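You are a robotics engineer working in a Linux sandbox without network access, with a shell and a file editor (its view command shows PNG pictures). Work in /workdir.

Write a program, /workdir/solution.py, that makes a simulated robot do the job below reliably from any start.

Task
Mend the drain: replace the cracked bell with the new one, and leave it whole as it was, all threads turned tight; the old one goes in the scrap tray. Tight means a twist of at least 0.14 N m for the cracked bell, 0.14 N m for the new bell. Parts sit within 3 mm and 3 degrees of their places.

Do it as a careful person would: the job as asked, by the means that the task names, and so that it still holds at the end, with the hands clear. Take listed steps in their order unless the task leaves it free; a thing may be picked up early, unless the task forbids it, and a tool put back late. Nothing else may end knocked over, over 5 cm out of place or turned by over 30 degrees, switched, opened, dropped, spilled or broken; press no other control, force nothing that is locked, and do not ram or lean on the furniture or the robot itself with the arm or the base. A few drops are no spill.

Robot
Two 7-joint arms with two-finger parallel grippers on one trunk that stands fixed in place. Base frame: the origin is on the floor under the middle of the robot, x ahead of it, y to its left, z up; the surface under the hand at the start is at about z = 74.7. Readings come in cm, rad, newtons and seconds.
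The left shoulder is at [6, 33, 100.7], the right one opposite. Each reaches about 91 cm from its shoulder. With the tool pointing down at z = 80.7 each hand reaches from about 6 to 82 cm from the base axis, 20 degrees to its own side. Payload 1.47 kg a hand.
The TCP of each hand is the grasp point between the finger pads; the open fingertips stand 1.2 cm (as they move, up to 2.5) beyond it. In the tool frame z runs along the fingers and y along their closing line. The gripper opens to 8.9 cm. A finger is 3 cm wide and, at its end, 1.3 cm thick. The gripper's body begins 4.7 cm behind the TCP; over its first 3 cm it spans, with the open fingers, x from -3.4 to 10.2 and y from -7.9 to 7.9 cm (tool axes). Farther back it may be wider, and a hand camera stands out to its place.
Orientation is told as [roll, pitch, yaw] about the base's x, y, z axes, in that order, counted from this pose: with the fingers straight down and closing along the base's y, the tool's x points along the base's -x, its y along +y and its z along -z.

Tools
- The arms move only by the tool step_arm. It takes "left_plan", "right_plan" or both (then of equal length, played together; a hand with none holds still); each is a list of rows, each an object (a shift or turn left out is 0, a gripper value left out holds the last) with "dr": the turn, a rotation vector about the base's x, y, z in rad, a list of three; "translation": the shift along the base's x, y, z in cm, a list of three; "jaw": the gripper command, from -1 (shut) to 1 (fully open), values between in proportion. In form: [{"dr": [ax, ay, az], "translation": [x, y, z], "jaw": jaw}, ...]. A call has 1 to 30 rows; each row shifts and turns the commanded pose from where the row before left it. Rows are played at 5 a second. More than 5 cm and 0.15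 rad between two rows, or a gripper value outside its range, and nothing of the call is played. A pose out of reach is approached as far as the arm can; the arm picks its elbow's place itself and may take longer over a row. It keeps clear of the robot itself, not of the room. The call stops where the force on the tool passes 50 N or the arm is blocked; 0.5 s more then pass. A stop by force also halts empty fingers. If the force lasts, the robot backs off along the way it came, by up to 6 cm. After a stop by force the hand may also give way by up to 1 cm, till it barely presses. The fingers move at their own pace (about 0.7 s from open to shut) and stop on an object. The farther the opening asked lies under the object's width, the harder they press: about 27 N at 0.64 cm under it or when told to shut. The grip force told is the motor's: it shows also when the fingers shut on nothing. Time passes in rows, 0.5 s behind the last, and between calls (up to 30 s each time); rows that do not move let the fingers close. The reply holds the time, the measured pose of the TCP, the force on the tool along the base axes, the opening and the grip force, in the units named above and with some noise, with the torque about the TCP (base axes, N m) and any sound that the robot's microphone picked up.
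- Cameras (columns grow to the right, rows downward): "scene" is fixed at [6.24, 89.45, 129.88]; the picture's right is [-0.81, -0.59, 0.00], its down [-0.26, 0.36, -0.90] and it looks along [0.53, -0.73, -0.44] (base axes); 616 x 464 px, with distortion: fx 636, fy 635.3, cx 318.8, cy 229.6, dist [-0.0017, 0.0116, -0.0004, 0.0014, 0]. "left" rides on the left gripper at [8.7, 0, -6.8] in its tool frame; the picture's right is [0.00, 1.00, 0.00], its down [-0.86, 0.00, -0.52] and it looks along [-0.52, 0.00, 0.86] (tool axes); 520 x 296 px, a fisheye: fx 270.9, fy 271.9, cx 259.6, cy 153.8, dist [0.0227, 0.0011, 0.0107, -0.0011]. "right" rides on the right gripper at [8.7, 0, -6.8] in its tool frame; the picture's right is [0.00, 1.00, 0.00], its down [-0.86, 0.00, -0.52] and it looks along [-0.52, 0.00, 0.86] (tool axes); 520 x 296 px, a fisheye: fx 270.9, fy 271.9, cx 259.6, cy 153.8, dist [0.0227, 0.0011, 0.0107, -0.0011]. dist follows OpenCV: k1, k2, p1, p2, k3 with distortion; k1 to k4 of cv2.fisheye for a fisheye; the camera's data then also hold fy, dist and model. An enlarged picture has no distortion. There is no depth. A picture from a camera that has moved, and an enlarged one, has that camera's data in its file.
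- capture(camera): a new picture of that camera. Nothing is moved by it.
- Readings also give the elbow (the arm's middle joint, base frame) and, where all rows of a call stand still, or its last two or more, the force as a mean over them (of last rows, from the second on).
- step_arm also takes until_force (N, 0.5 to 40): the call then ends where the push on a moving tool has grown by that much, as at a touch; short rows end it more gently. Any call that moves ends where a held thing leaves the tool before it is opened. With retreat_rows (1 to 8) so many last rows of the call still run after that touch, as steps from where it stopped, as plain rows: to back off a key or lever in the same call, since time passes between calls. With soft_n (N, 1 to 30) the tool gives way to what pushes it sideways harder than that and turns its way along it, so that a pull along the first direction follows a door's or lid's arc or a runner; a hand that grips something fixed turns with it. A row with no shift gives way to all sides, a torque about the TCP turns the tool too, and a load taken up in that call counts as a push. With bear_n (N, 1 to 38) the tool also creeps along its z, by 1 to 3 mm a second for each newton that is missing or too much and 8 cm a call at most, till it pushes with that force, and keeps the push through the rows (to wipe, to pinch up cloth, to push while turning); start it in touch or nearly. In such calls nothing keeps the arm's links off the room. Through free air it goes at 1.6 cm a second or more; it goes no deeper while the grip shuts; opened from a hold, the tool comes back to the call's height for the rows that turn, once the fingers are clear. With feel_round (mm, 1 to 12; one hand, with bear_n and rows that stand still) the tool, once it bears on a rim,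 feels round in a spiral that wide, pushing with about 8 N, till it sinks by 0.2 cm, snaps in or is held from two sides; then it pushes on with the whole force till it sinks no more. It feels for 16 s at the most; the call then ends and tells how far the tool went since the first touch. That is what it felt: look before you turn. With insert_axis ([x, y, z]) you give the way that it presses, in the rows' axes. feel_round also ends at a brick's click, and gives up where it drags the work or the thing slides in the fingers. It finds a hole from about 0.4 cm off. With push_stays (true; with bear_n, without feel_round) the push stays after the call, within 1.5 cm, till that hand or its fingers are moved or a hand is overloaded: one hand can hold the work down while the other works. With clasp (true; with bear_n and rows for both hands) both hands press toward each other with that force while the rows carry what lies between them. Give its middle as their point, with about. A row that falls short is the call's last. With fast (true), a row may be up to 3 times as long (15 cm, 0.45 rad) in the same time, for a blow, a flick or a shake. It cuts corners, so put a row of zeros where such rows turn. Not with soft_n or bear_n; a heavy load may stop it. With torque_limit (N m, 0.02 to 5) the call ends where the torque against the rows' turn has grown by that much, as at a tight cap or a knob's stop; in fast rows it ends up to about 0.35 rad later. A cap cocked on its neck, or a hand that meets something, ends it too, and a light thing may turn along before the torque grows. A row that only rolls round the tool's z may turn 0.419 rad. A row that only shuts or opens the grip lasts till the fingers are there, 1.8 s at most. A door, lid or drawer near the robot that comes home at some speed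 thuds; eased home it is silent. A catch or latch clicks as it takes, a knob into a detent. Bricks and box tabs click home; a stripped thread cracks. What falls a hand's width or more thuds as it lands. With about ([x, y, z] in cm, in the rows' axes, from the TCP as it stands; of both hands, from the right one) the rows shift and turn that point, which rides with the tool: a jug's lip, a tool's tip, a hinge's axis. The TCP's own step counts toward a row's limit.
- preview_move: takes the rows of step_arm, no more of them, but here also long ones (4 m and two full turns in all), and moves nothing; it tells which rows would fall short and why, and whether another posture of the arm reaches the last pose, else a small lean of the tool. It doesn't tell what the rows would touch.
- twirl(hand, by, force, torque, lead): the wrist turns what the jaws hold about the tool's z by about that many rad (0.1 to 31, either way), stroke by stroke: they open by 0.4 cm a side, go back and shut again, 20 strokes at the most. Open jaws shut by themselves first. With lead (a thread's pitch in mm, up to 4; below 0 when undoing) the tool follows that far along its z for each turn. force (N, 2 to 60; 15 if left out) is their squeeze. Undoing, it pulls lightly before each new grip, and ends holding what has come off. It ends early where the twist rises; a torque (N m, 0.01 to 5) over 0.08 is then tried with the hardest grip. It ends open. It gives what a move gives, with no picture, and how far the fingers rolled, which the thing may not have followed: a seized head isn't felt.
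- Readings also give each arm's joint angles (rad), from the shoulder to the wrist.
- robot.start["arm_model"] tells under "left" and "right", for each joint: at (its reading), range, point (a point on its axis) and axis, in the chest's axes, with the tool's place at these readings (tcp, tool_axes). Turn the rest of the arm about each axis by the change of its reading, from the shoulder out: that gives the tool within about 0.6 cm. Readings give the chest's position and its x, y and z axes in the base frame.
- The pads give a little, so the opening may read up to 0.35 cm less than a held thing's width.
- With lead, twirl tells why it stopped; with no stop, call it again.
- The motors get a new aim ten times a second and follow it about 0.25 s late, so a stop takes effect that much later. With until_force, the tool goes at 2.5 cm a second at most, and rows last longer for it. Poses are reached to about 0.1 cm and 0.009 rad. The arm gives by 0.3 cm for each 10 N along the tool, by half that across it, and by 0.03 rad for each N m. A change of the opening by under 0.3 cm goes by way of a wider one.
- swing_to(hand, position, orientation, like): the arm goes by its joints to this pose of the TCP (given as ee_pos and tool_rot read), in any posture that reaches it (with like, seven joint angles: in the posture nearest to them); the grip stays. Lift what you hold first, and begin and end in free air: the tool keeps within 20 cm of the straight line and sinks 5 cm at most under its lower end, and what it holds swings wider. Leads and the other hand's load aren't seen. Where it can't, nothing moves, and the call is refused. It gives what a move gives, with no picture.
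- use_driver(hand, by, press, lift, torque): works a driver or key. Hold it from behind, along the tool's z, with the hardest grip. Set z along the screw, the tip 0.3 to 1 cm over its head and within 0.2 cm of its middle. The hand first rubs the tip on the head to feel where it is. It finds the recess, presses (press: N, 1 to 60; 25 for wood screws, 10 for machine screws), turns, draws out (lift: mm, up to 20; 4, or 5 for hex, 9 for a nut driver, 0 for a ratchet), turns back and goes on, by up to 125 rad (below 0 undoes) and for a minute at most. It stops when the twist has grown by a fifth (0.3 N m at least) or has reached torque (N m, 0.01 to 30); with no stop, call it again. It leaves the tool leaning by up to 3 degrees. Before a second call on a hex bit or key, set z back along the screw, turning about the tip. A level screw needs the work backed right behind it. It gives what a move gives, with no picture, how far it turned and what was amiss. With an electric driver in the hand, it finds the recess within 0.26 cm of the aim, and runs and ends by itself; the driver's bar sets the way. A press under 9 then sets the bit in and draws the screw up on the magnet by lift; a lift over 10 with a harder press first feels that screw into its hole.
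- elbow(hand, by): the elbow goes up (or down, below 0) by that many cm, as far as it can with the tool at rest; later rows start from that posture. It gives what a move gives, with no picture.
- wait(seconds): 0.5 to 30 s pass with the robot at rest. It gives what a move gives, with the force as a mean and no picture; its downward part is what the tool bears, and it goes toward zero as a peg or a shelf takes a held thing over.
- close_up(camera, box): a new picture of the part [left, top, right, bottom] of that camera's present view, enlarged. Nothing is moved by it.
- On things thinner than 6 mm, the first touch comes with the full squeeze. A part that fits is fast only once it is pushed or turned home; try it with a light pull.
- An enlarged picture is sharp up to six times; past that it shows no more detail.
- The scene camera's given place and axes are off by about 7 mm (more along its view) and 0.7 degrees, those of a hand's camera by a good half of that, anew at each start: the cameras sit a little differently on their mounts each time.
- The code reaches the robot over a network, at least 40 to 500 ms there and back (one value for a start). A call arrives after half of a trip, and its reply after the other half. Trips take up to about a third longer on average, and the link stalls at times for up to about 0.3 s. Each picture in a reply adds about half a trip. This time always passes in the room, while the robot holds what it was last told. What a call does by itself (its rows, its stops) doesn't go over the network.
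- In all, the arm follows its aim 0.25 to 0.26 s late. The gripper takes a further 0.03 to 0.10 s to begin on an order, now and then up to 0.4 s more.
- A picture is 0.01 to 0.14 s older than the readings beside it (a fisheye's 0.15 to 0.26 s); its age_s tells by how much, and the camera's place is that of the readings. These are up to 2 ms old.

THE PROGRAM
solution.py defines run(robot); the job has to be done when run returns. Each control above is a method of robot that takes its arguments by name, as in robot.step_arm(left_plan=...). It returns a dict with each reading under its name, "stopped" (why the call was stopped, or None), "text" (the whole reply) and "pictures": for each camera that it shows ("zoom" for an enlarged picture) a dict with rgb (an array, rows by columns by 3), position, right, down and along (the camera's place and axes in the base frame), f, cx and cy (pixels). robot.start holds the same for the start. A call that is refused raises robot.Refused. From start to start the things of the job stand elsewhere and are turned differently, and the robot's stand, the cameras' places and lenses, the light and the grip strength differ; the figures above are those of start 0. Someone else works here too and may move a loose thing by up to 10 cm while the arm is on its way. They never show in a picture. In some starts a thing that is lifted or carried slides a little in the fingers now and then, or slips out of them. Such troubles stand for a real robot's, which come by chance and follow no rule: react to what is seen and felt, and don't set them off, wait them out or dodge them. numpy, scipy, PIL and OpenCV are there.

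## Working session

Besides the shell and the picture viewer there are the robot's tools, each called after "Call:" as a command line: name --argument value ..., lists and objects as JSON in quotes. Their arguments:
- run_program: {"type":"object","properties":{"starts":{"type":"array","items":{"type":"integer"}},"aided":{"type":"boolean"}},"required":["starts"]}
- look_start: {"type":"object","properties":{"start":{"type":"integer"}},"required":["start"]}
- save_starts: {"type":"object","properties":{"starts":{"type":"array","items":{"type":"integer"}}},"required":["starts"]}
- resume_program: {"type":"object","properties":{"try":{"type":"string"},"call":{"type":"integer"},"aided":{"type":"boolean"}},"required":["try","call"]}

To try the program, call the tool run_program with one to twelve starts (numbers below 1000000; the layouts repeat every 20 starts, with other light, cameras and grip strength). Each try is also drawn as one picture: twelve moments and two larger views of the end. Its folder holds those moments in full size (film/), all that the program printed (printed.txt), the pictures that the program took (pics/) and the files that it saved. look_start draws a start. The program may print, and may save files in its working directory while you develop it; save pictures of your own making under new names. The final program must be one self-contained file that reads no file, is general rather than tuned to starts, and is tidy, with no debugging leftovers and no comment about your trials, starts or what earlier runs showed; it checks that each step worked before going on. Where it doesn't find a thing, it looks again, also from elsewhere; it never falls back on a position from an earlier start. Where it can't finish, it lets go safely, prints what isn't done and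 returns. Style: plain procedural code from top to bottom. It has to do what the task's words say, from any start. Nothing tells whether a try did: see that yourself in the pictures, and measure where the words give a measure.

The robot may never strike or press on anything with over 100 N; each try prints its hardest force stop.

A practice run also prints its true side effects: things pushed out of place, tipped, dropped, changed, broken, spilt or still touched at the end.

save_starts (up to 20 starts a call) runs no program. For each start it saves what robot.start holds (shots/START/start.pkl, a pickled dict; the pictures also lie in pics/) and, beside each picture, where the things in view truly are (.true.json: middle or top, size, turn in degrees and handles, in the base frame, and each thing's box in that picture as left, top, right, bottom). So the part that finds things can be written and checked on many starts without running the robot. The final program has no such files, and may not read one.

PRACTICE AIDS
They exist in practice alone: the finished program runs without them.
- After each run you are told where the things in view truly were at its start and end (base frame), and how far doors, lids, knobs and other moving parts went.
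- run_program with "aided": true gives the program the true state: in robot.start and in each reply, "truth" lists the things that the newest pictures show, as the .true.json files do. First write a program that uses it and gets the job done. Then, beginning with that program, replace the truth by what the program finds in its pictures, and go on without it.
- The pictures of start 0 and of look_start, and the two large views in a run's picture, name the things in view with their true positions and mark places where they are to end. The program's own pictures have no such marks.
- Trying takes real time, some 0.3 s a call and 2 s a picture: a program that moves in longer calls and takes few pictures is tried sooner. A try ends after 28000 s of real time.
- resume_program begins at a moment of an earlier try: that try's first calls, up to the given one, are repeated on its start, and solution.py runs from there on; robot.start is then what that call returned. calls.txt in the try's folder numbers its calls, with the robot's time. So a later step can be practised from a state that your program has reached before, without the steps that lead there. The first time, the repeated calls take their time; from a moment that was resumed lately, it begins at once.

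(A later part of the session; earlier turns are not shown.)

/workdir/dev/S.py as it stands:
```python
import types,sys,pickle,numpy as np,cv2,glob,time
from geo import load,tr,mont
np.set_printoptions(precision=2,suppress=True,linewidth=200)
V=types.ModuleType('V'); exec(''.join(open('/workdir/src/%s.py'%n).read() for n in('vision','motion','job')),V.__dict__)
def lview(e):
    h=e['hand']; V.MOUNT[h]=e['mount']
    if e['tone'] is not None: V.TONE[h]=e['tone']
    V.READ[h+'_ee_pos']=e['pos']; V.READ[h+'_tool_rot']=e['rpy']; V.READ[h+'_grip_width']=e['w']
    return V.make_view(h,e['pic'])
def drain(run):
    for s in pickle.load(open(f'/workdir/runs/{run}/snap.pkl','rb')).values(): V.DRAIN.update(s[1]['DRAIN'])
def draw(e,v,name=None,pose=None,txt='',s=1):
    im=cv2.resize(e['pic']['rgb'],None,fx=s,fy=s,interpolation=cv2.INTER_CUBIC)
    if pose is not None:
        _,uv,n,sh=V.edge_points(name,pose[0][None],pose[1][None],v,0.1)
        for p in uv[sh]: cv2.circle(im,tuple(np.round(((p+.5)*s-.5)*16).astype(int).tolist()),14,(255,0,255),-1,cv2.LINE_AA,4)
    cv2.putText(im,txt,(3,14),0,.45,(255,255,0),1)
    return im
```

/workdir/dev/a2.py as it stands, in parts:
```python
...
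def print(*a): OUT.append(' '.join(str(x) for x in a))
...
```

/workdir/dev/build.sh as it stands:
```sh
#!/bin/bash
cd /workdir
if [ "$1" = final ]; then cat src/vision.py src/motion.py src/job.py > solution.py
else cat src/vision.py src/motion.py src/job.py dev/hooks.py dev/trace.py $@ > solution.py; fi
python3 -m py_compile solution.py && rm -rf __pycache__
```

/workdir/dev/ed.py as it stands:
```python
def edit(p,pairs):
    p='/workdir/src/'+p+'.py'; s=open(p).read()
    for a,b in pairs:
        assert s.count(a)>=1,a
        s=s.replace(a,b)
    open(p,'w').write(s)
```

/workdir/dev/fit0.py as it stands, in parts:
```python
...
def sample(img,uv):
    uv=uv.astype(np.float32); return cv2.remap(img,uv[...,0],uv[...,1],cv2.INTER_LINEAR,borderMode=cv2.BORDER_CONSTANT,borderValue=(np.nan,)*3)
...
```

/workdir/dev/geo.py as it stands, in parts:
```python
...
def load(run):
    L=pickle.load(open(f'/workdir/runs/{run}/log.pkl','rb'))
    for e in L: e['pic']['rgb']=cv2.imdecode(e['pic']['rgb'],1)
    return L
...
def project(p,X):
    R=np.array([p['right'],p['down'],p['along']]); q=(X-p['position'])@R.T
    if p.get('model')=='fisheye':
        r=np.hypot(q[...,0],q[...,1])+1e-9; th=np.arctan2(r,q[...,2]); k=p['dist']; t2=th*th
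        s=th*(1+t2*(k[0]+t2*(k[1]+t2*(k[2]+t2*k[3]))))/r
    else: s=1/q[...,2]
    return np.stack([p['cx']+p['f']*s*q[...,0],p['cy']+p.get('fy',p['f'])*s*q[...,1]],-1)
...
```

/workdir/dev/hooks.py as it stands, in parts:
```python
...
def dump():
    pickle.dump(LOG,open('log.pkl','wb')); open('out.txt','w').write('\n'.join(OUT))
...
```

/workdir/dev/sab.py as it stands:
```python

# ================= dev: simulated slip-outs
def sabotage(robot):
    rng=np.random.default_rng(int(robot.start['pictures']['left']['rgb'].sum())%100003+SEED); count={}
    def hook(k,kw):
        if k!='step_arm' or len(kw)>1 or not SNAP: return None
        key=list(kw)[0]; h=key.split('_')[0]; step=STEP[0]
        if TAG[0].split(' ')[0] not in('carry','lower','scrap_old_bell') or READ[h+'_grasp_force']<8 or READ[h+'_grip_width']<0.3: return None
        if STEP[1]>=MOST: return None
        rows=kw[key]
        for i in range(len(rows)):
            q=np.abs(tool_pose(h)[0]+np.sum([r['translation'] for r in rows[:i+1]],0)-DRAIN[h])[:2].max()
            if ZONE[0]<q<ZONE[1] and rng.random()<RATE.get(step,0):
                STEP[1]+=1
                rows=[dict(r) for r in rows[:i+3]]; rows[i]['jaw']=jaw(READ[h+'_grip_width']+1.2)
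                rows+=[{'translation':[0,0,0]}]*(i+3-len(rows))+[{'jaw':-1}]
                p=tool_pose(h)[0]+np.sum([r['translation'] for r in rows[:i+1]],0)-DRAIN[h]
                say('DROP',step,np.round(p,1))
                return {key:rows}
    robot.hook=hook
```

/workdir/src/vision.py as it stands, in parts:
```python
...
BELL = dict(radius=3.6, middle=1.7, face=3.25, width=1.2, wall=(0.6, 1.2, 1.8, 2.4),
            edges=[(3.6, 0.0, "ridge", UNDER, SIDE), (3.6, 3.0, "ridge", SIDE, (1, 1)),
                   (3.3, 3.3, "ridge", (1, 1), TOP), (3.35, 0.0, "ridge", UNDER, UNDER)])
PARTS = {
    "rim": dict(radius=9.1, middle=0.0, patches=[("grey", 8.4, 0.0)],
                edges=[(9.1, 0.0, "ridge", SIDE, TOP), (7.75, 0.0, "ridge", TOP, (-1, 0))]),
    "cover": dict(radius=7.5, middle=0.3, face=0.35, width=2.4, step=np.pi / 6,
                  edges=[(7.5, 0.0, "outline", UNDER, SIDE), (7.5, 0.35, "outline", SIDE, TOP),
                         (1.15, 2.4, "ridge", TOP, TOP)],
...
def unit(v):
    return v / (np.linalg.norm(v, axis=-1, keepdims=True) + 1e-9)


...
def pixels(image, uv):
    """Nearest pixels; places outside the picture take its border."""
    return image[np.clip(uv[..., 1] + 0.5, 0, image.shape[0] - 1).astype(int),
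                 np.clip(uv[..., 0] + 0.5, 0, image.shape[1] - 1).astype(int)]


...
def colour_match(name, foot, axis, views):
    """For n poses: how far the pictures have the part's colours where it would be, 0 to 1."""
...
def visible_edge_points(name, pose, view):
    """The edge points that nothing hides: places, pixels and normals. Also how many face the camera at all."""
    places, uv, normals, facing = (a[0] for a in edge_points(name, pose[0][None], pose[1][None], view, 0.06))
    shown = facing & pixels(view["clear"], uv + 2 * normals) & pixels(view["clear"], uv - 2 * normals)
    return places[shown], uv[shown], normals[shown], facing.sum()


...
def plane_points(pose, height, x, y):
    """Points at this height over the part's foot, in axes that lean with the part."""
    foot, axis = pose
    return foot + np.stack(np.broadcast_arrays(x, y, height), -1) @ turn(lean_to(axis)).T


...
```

```bash
cd /workdir/dev; cat > h2.py <<'E'
from S import *
import collections
from multiprocessing import Pool
def feats(n,pose,views):
    col=V.PARTS[n]['patches'][0][0]; H=np.zeros(4); count=10; out=[0.5,1.]
    for view in views:
        _,uv,nm,facing=V.visible_edge_points(n,pose,view); count+=max(len(uv),.6*facing)
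        if not len(uv): continue
        st=np.stack([nm,nm[:,::-1]*[1,-1]])
        def g(k): return np.linalg.norm(V.sample(view['lab'],uv+k*st)-V.sample(view['lab'],uv-k*st),axis=-1)
        a,b=g(1); h0=a>3*b+1.5
        m=view['colours'][col]; cl=V.pixels(m,uv+2.5*nm)!=V.pixels(m,uv-2.5*nm)
        a2,b2=g(2); h2=a2>3*b2+2
        H+=[h0.sum(),(h0|cl).sum(),h2.sum(),(h0|cl&(a>1.5*b)).sum()]
        mid=pose[0]+V.PARTS[n]['middle']*pose[1]; ang=np.arange(24)*np.pi/12
        ring=V.plane_points((mid,V.unit(view['eye']-mid)),0.,np.cos(ang)*(V.PARTS[n]['radius']+1.2),np.sin(ang)*(V.PARTS[n]['radius']+1.2))
        uv=V.project(view,ring); c=V.pixels(view['clear'],uv); out[0]+=(c&~V.pixels(m,uv)).sum(); out[1]+=c.sum()
    return np.r_[H/count,V.colour_match(n,pose[0][None],pose[1][None],views)[0],out[0]/out[1]]
def job(f):
    C=pickle.load(open(f,'rb'))
    if not C: return []
    L=load(C[0]['run']); drain(C[0]['run']); last=None
    for c in C:
        if c['i']!=last: views=[lview(L[c['i']]),lview(L[c['i']+1])]; last=c['i']
        c['f']=feats(c['n'],c['pose'],views)
    return C
C=sum(Pool(2).map(job,sorted(glob.glob('cand_*.pkl')),1),[]); pickle.dump(C,open('allcand.pkl','wb'))
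E
cat > h3.py <<'E'
import pickle,numpy as np,collections
np.set_printoptions(precision=2,suppress=True,linewidth=220)
C=pickle.load(open('allcand.pkl','rb')); G=collections.defaultdict(list)
for c in C: G[c['n'],c['run'],c['i']].append(c)
VAR={'now':lambda f:f[0]*f[4]**.5,'class':lambda f:f[1]*f[4]**.5,'wide':lambda f:f[2]*f[4]**.5,'class2':lambda f:f[3]*f[4]**.5,'now*ring':lambda f:f[0]*(f[4]*f[5])**.5,'cl2*ring':lambda f:f[3]*(f[4]*f[5])**.5}
for n in('cracked bell','new bell','cover','basket'):
    print(n)
    for k,fn in VAR.items():
        T=[];F=[];wrong=0
        for g,cs in G.items():
            if g[0]!=n: continue
            cs=[c for c in cs if c['bel']]
            t=[fn(c['f']) for c in cs if c['err']<.7 and abs(c['tilt']-c['tt'])<9 and c['off']<14]
            f=[fn(c['f']) for c in cs if 5<c['err']<90]
            nf=[fn(c['f']) for c in cs if c['err']<5 and abs(c['tilt']-c['tt'])>14]
            if t: T.append(max(t)); wrong+=bool(nf) and max(nf)>max(t)
            if f: F.append(max(f))
        print('  %-9s true(%d) low'%(k,len(T)),np.sort(T)[:6],'false(%d) high'%len(F),np.sort(F)[::-1][:6],'wrong tilt',wrong)
E
OMP_NUM_THREADS=1 python3 h2.py && python3 h3.py
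```

```text
cracked bell
  now       true(6) low [0.45 0.54 0.55 0.55 0.57 0.73] false(13) high [0.3  0.28 0.25 0.25 0.24 0.24] wrong tilt 0
  class     true(6) low [0.69 0.79 0.79 0.8  0.83 0.83] false(13) high [0.54 0.4  0.39 0.39 0.36 0.3 ] wrong tilt 0
  wide      true(6) low [0.43 0.54 0.55 0.56 0.57 0.79] false(13) high [0.32 0.3  0.29 0.28 0.25 0.24] wrong tilt 0
  class2    true(6) low [0.65 0.66 0.71 0.72 0.75 0.82] false(13) high [0.43 0.35 0.34 0.34 0.34 0.28] wrong tilt 0
  now*ring  true(6) low [0.45 0.51 0.54 0.55 0.56 0.73] false(13) high [0.26 0.24 0.23 0.23 0.23 0.2 ] wrong tilt 0
  cl2*ring  true(6) low [0.6  0.65 0.71 0.71 0.75 0.82] false(13) high [0.41 0.31 0.3  0.27 0.26 0.25] wrong tilt 0
new bell
  now       true(43) low [0.66 0.69 0.69 0.69 0.7  0.72] false(44) high [0.57 0.57 0.55 0.55 0.54 0.52] wrong tilt 0
  class     true(43) low [0.77 0.78 0.82 0.82 0.82 0.82] false(44) high [0.76 0.74 0.72 0.69 0.68 0.64] wrong tilt 0
  wide      true(43) low [0.63 0.67 0.67 0.68 0.69 0.69] false(44) high [0.58 0.57 0.54 0.52 0.52 0.51] wrong tilt 0
  class2    true(43) low [0.71 0.76 0.76 0.77 0.78 0.8 ] false(44) high [0.74 0.69 0.66 0.65 0.63 0.62] wrong tilt 0
  now*ring  true(43) low [0.65 0.68 0.69 0.69 0.7  0.72] false(44) high [0.47 0.41 0.41 0.39 0.37 0.37] wrong tilt 0
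  cl2*ring  true(43) low [0.71 0.76 0.76 0.76 0.76 0.78] false(44) high [0.59 0.57 0.47 0.46 0.46 0.46] wrong tilt 0
cover
  now       true(8) low [0.45 0.48 0.58 0.7  0.9  0.91] false(8) high [0.42 0.38 0.35 0.34 0.33 0.33] wrong tilt 0
  class     true(8) low [0.56 0.59 0.73 0.8  0.94 0.94] false(8) high [0.5  0.41 0.38 0.36 0.36 0.36] wrong tilt 0
  wide      true(8) low [0.44 0.48 0.55 0.73 0.9  0.91] false(8) high [0.42 0.37 0.36 0.35 0.34 0.33] wrong tilt 0
  class2    true(8) low [0.53 0.56 0.69 0.79 0.93 0.94] false(8) high [0.45 0.4  0.36 0.35 0.35 0.34] wrong tilt 0
  now*ring  true(8) low [0.43 0.46 0.55 0.63 0.88 0.89] false(8) high [0.37 0.35 0.32 0.31 0.31 0.31] wrong tilt 0
  cl2*ring  true(8) low [0.51 0.54 0.66 0.71 0.92 0.92] false(8) high [0.39 0.37 0.35 0.33 0.32 0.32] wrong tilt 0
basket
  now       true(7) low [0.61 0.67 0.72 0.78 0.79 0.83] false(3) high [0.4  0.28 0.12] wrong tilt 0
  class     true(7) low [0.63 0.67 0.72 0.78 0.8  0.84] false(3) high [0.42 0.31 0.13] wrong tilt 0
  wide      true(7) low [0.61 0.67 0.73 0.79 0.81 0.85] false(3) high [0.39 0.22 0.15] wrong tilt 0
  class2    true(7) low [0.63 0.67 0.72 0.78 0.8  0.84] false(3) high [0.42 0.3  0.12] wrong tilt 0
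  now*ring  true(7) low [0.25 0.32 0.36 0.36 0.58 0.75] false(3) high [0.29 0.21 0.1 ] wrong tilt 0
  cl2*ring  true(7) low [0.25 0.32 0.37 0.37 0.59 0.75] false(3) high [0.31 0.22 0.11] wrong tilt 0
```

```bash
cd /workdir/dev; cat > h4.py <<'E'
exec(open('h3.py').read().split('VAR=')[0])
fn=lambda f:f[3]*f[4]**.5
F=sorted([c for c in C if c['bel'] and 5<c['err'] and c['n']=='new bell'],key=lambda c:-fn(c['f']))
seen=set();k=0
for c in F:
    if (c['run'],c['i']) in seen: continue
    seen.add((c['run'],c['i'])); k+=1
    print(c['run'],c['i'],'%.2f ring %.2f tilt %.0f off %.0f err %.0f'%(fn(c['f']),c['f'][5],c['tilt'],c['off'],c['err']),np.round(c['rel']))
    if k>24: break
for n in('new bell','cracked bell','cover'): print(n,np.sort([c['f'][5] for c in C if c['n']==n and c['err']<.7 and abs(c['tilt']-c['tt'])<9])[:12])
E
python3 h4.py
```

```text
020_start16 11 0.90 ring 0.99 tilt 179 off 0 err 99 [ -9. -22.  -8.]
020_start16 59 0.90 ring 0.99 tilt 179 off 0 err 99 [ -9. -22.  -8.]
020_start16 23 0.90 ring 0.99 tilt 179 off 0 err 99 [ -9. -22.  -8.]
020_start16 65 0.74 ring 0.51 tilt 150 off 31 err 26 [ 4.  6. -1.]
022_start26 90 0.69 ring 0.43 tilt 31 off 30 err 31 [-0.  3. -2.]
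022_start22 40 0.66 ring 0.80 tilt 150 off 37 err 37 [ 6. 10.  1.]
022_start26 114 0.65 ring 0.40 tilt 30 off 26 err 30 [-2.  1. -1.]
022_start26 108 0.63 ring 0.36 tilt 151 off 46 err 42 [ 8. 16. -2.]
024_start30 98 0.62 ring 0.56 tilt 27 off 33 err 34 [ 1.  6. -2.]
024_start30 57 0.60 ring 0.51 tilt 27 off 26 err 28 [-0.  4. -1.]
022_start26 42 0.58 ring 0.20 tilt 155 off 36 err 35 [ 5. 11.  1.]
022_start29 95 0.58 ring 0.39 tilt 67 off 31 err 33 [10.  8.  1.]
022_start26 72 0.57 ring 0.48 tilt 30 off 30 err 30 [-0.  2. -2.]
024_start30 125 0.57 ring 0.66 tilt 149 off 34 err 46 [ 7. 12. -0.]
024_start30 84 0.55 ring 0.49 tilt 151 off 26 err 26 [-0.  5.  2.]
024_start36 108 0.55 ring 0.49 tilt 145 off 36 err 34 [0. 6. 0.]
024_start30 123 0.54 ring 0.52 tilt 65 off 24 err 52 [  7.  16. -14.]
024_start36 94 0.54 ring 0.58 tilt 151 off 33 err 32 [-3.  5.  1.]
024_start30 92 0.53 ring 0.60 tilt 158 off 28 err 29 [-1.  2.  3.]
022_start26 94 0.53 ring 0.71 tilt 70 off 9 err 37 [ 2.  9. -6.]
022_start26 132 0.53 ring 0.55 tilt 34 off 22 err 26 [-0.  3. -2.]
022_start26 52 0.52 ring 0.50 tilt 152 off 29 err 35 [3. 9. 3.]
022_start29 58 0.52 ring 0.80 tilt 145 off 24 err 26 [12.  6. -1.]
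022_start26 50 0.52 ring 0.25 tilt 151 off 32 err 32 [2. 6. 4.]
022_start26 92 0.51 ring 0.42 tilt 35 off 28 err 36 [ 2.  7. -0.]
new bell [0.73 0.73 0.73 0.73 0.76 0.76 0.76 0.76 0.76 0.81 0.81 0.81]
cracked bell [0.82 0.86 0.86 0.94 0.94 0.94 0.99 0.99 0.99 0.99 0.99 0.99]
cover [0.82 0.83 0.88 0.9  0.9  0.9  0.92 0.92 0.97 0.97 0.97 0.97]
```

```bash
cd /workdir/dev; python3 - <<'E'
from ed import edit
edit('vision',[
('''            hits += (across > 3 * along + 1.5).sum()
''','''            plain = across > 3 * along + 1.5
            if "faint" in PARTS[name]:
                own = view["colours"][PARTS[name]["faint"]]
                plain |= (pixels(own, uv + 2.5 * normals) != pixels(own, uv - 2.5 * normals)) & (across > 1.5 * along)
            hits += plain.sum()
'''),
('''    "cover": dict(radius=7.5, middle=0.3, face=0.35, width=2.4, step=np.pi / 6,''','''    "cover": dict(radius=7.5, middle=0.3, face=0.35, width=2.4, step=np.pi / 6, faint="dark",'''),
('''    "cracked bell": dict(BELL, patches=[("brown", 3.1, 0.5), ("brown", 3.1, 2.8), ("brown", 1.6, 1.6),
                                        ("brown", 0.3, 4.2)]),
    "new bell": dict(BELL, patches=[("light", 3.1, 0.5), ("light", 3.1, 2.8), ("light", 1.6, 1.6),
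                                    ("grey", 0.3, 4.2)]),
''','''    "cracked bell": dict(BELL, faint="brown",
                         patches=[("brown", 3.1, 0.5), ("brown", 3.1, 2.8), ("brown", 1.6, 1.6), ("brown", 0.3, 4.2)]),
    "new bell": dict(BELL,
                     patches=[("light", 3.1, 0.5), ("light", 3.1, 2.8), ("light", 1.6, 1.6), ("grey", 0.3, 4.2)]),
'''),
('''# "face" is the height at which the fingertips meet the part beside its handle, "width" the handle's.
''','''# "face" is the height at which the fingertips meet the part beside its handle, "width" the handle's,
# "step" the turn after which the part looks the same, and "wall" the heights at which its side is checked.
# For a part whose edges can be "faint", the border of that colour counts as an edge too.
'''),
])
E
cd ..; awk 'length>120{print FILENAME":"FNR": "length}' src/*.py; cat > /tmp/cfg.py <<'E'

SEED=7; MOST=1; CYCLES=(0,0,-1,4); ZONE=(0,99)
RATE={'scrap_old_bell':0.09}
E
dev/build.sh dev/sab.py dev/loop.py /tmp/cfg.py
```

```text
(no output)
```

Call:
run_program --starts '[37,38,39]' --aided true

```text
start 37: the program ran to its end; ended at 472 s after 286 calls; force stops 0; side effects: none; picture: runs/025_start37/film.png
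truly, at the start (base frame, cm): strainer basket middle [45.0, 15.0, 85.2], turned -90.0 degrees; slotted drain cover middle [45.0, 15.0, 87.9], turned -90.0 degrees; new bell middle [39.1, -8.2, 77.1], turned 115.0 degrees; trap scrap top [56.9, -4.3, 75.1], turned -83.0 degrees; scrap tray middle [56.9, -4.3, 76.2], turned -83.0 degrees; brass finial middle [41.0, -33.5, 75.7], turned 90.0 degrees; brass finial middle [34.5, -33.5, 75.7], turned 90.0 degrees; brass finial middle [47.5, -33.5, 75.7], turned 90.0 degrees; leaflet middle [65.8, 28.9, 88.0], turned -91.0 degrees; brass finial middle [54.0, -33.5, 75.7], turned 90.0 degrees
truly, at the end (base frame, cm): strainer basket middle [34.0, 35.1, 76.0], turned -89.0 degrees; slotted drain cover middle [47.9, 42.0, 75.9], turned -90.0 degrees; new bell middle [39.1, -8.2, 77.1], turned 115.0 degrees; cracked bell middle [57.5, -2.4, 77.5], turned -175.0 degrees; trap scrap top [56.9, -4.3, 75.1], turned -83.0 degrees; scrap tray middle [56.9, -4.3, 76.2], turned -83.0 degrees; round bean tin middle [40.0, 51.0, 75.8], turned -90.0 degrees; leaflet middle [65.8, 28.9, 88.0], turned -91.0 degrees; green gift box right inner wall middle [42.0, 62.9, 74.8], turned to 0.0 degrees (shut 90.0, open 0.0); brass finial middle [54.0, -33.5, 75.7], turned 90.0 degrees; green gift box right wall top middle [42.0, 66.3, 74.8], turned to 0.0 degrees (shut 90.0, open 0.0); brass finial middle [47.5, -33.5, 75.7], turned 90.0 degrees; green gift box right outer wall middle [42.0, 69.7, 74.8], turned to -0.0 degrees (shut 90.0, open 0.0); green gift box right front ear middle [33.4, 70.7, 74.8], turned to -0.0 degrees (shut 90.0, open 0.0); brass finial middle [41.0, -33.5, 75.7], turned 90.0 degrees; green gift box right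 back ear middle [50.6, 70.7, 74.8], turned to 0.0 degrees (shut 90.0, open 0.0)
truly, parts that move: green gift box right inner wall turns from 90 (shut) to 0 (open) degrees: 0 at the start, 0 to 0 on the way, 0 at the end; green gift box right wall top turns from 90 (shut) to 0 (open) degrees: 0 at the start, 0 to 0 on the way, 0 at the end; green gift box right outer wall turns from 90 (shut) to 0 (open) degrees: -0 at the start, -0 to -0 on the way, -0 at the end; green gift box right back ear turns from 90 (shut) to 0 (open) degrees: 0 at the start, 0 to 0 on the way, 0 at the end; green gift box right lid wing turns from 90 (shut) to 0 (open) degrees: 0 at the start, 0 to 0 on the way, 0 at the end; green gift box right front ear turns from 90 (shut) to 0 (open) degrees: -0 at the start, -0 to -0 on the way, -0 at the end; green gift box back wall turns from 90 (shut) to 0 (open) degrees: -0 at the start, -0 to -0 on the way, -0 at the end
Stopped: retake. Not done: take out the cover, take out the basket, put the cracked bell in the tray, fit the new bell, put back the basket, put back the cover.

start 38: the program ran to its end; ended at 1025 s after 446 calls; force stops 0; side effects: none; picture: runs/025_start38/film.png
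truly, at the start (base frame, cm): strainer basket middle [40.0, 15.0, 85.2], turned -90.0 degrees; slotted drain cover middle [40.0, 15.0, 87.9], turned -90.0 degrees; new bell middle [29.2, -3.0, 77.1], turned -132.0 degrees; trap scrap top [45.1, -9.4, 75.1], turned -93.0 degrees; scrap tray middle [45.1, -9.4, 76.2], turned -93.0 degrees; leaflet middle [62.6, 29.7, 88.0], turned -85.0 degrees; brass finial middle [42.5, -33.5, 75.7], turned 90.0 degrees; brass finial middle [49.0, -33.5, 75.7], turned 90.0 degrees; brass finial middle [36.0, -33.5, 75.7], turned 90.0 degrees; round bean tin middle [35.0, 51.0, 75.8], turned -90.0 degrees; brass finial middle [29.5, -33.5, 75.7], turned 90.0 degrees
truly, at the end (base frame, cm): strainer basket middle [28.9, 35.0, 76.0], turned -90.0 degrees; slotted drain cover middle [43.0, 42.0, 75.9], turned -90.0 degrees; new bell middle [29.2, -3.0, 77.1], turned -132.0 degrees; cracked bell middle [43.7, -9.1, 77.5], turned -85.0 degrees; trap scrap top [45.1, -8.8, 75.1], turned -94.0 degrees; green gift box right front ear middle [28.4, 70.7, 74.8], turned to -0.0 degrees (shut 90.0, open 0.0); green gift box right wall top middle [37.0, 66.3, 74.8], turned to 0.0 degrees (shut 90.0, open 0.0); green gift box right outer wall middle [37.0, 69.7, 74.8], turned to -0.0 degrees (shut 90.0, open 0.0); green gift box right inner wall middle [37.0, 62.9, 74.8], turned to 0.0 degrees (shut 90.0, open 0.0); scrap tray middle [45.1, -8.8, 76.2], turned -94.0 degrees; brass finial middle [36.0, -33.5, 75.7], turned 90.0 degrees; brass finial middle [29.5, -33.5, 75.7], turned 90.0 degrees; green gift box right back ear middle [45.6, 70.7, 74.8], turned to 0.0 degrees (shut 90.0, open 0.0); brass finial middle [42.5, -33.5, 75.7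], turned 90.0 degrees; round bean tin middle [35.0, 51.0, 75.8], turned -90.0 degrees; green gift box front wall middle [28.2, 82.0, 74.8], turned to 0.0 degrees (shut 90.0, open 0.0)
truly, parts that move: green gift box right inner wall turns from 90 (shut) to 0 (open) degrees: 0 at the start, 0 to 0 on the way, 0 at the end; green gift box right wall top turns from 90 (shut) to 0 (open) degrees: 0 at the start, 0 to 0 on the way, 0 at the end; green gift box right outer wall turns from 90 (shut) to 0 (open) degrees: -0 at the start, -0 to -0 on the way, -0 at the end; green gift box right back ear turns from 90 (shut) to 0 (open) degrees: 0 at the start, 0 to 0 on the way, 0 at the end; green gift box right lid wing turns from 90 (shut) to 0 (open) degrees: 0 at the start, 0 to 0 on the way, 0 at the end; green gift box right front ear turns from 90 (shut) to 0 (open) degrees: -0 at the start, -0 to -0 on the way, -0 at the end; green gift box front wall turns from 90 (shut) to 0 (open) degrees: 0 at the start, 0 to 0 on the way, 0 at the end; green gift box back wall turns from 90 (shut) to 0 (open) degrees: -0 at the start, -0 to -0 on the way, -0 at the end
CRASH      ~~~~^^^^^^^^^^^^^^^^^^^^^^^^^^^^^^^^^^^^^^^^^^^^^^^^^^^
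TypeError: Value after * must be an iterable, not NoneType

start 39: the program ran to its end; ended at 1108 s after 594 calls; force stops 0; side effects: none; picture: runs/025_start39/film.png
truly, at the start (base frame, cm): strainer basket middle [40.0, 10.0, 85.2], turned -90.0 degrees; slotted drain cover middle [40.0, 10.0, 87.9], turned -90.0 degrees; new bell middle [33.7, -12.8, 77.1], turned -172.0 degrees; trap scrap top [57.0, -11.0, 75.1], turned -117.0 degrees; scrap tray middle [57.0, -11.0, 76.2], turned -117.0 degrees; brass finial middle [36.0, -38.5, 75.7], turned 90.0 degrees; brass finial middle [42.5, -38.5, 75.7], turned 90.0 degrees; brass finial middle [29.5, -38.5, 75.7], turned 90.0 degrees; brass finial middle [49.0, -38.5, 75.7], turned 90.0 degrees; round bean tin middle [35.0, 46.0, 75.8], turned -90.0 degrees
truly, at the end (base frame, cm): strainer basket middle [31.0, 32.9, 76.0], turned -90.0 degrees; slotted drain cover middle [49.0, 33.0, 75.9], turned -90.0 degrees; new bell middle [33.7, -12.8, 77.1], turned -172.0 degrees; cracked bell middle [56.1, -11.2, 77.5], turned 89.0 degrees; round bean tin middle [35.0, 46.0, 75.8], turned -90.0 degrees; scrap tray middle [57.5, -11.3, 76.2], turned -114.0 degrees; green gift box right inner wall middle [37.0, 57.9, 74.8], turned to 0.0 degrees (shut 90.0, open 0.0); brass finial middle [49.0, -38.5, 75.7], turned 90.0 degrees; brass finial middle [42.5, -38.5, 75.7], turned 90.0 degrees; green gift box right wall top middle [37.0, 61.3, 74.8], turned to 0.0 degrees (shut 90.0, open 0.0); brass finial middle [36.1, -38.5, 75.7], turned 90.0 degrees; green gift box right outer wall middle [37.0, 64.7, 74.8], turned to -0.0 degrees (shut 90.0, open 0.0); green gift box right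 front ear middle [28.3, 65.7, 74.8], turned to -0.0 degrees (shut 90.0, open 0.0); brass finial middle [29.5, -38.5, 75.7], turned 89.0 degrees; green gift box right back ear middle [45.6, 65.7, 74.8], turned to 0.0 degrees (shut 90.0, open 0.0); square wooden plate middle [49.5, -51.5, 76.6], turned -90.0 degrees
truly, parts that move: green gift box right inner wall turns from 90 (shut) to 0 (open) degrees: 0 at the start, 0 to 0 on the way, 0 at the end; green gift box right wall top turns from 90 (shut) to 0 (open) degrees: 0 at the start, 0 to 0 on the way, 0 at the end; green gift box right back ear turns from 90 (shut) to 0 (open) degrees: 0 at the start, 0 to 0 on the way, 0 at the end; green gift box right lid wing turns from 90 (shut) to 0 (open) degrees: 0 at the start, 0 to 0 on the way, 0 at the end; green gift box right outer wall turns from 90 (shut) to 0 (open) degrees: -0 at the start, -0 to -0 on the way, -0 at the end; green gift box right front ear turns from 90 (shut) to 0 (open) degrees: -0 at the start, -0 to -0 on the way, -0 at the end
Stopped: loop end. Not done: take out the cover, take out the basket, put the cracked bell in the tray, fit the new bell, put back the basket, put back the cover.
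```

```bash
cd /workdir; ls; ls runs | tail -20; wc -l src/*.py; cat dev/build.sh
```

```text
dev
pics
runs
shots
solution.py
src
start0
018_start20
018_start21
018_start31
018_start32
018_start33
018_start34
019_start16
020_start16
021_start16
022_start22
022_start24
022_start26
022_start29
023_start24
024_start30
024_start35
024_start36
025_start37
025_start38
025_start39
  639 src/job.py
   60 src/motion.py
  408 src/vision.py
 1107 total
#!/bin/bash
cd /workdir
if [ "$1" = final ]; then cat src/vision.py src/motion.py src/job.py > solution.py
else cat src/vision.py src/motion.py src/job.py dev/hooks.py dev/trace.py $@ > solution.py; fi
python3 -m py_compile solution.py && rm -rf __pycache__
```

```bash
cd /workdir; python3 dev/sum.py 025 | grep -v '^   ' | sed 's/ |/\n  |/g' | cut -c1-1100 | head -80
```

```text
025_start37 , fit the new bell, put back the basket, put back the cover.
  |cover h
  |baske h
  |scrap h DROP[0.1 0.2 6.2] {t0 e0.1 T [ 0. -0.1 -5.9] t0} h h
  |scrap h DROP[ 2. -7.9 8. ] {t135 e0.1 T [-0.9 -0.3 -4.1] t137} b 0.28 grip_body=X
025_start38 ^
TypeError: Value after * must be an iterable, not NoneType
  |cover h
  |baske h
  |scrap h DROP[-0.2 -2.5 8. ] {t0 e0.1 T [ 0.1 -0.1 -5.8] t0} h h
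  |scrap h DROP[-0.3 -4.6 7.9] {t165 e0.3 T [-2.4 -0.6 -4.7] t164} b b
  |scrap b DROP[-14. -29.5 -3.9] {t147 e0.2 T [-13.5 -28.2 -10.4] t149} b -0.7 {None T [ 3.8 -24.2 -10. ] t149}
025_start39 , fit the new bell, put back the basket, put back the cover.
  |cover h
  |baske h
  |scrap h DROP[0. 0. 1.] {t0 e0.2 T [ 0.1 -0. -5.8] t0} h h
  |scrap h DROP[ 3.9 -8.6 7.9] {t0 e0.4 T [ -0. -31.2 -10.4] t0} h h
  |scrap h unscrew=X h DROP[ 0.1 -0.  1.2] {t0 e0.2 T [ 0.1 -0. -5.8] t0} h h
  |scrap h DROP[ 2.1 -4.6 7.9] {t165 e0.1 T [-2.2 0.7 -4.7] t164} b b
  |scrap b DROP[-15.1 -28.7 -1.8] {t149 e0.2 T [ -8. -49.6 -10.4] t150} b -0.54
```

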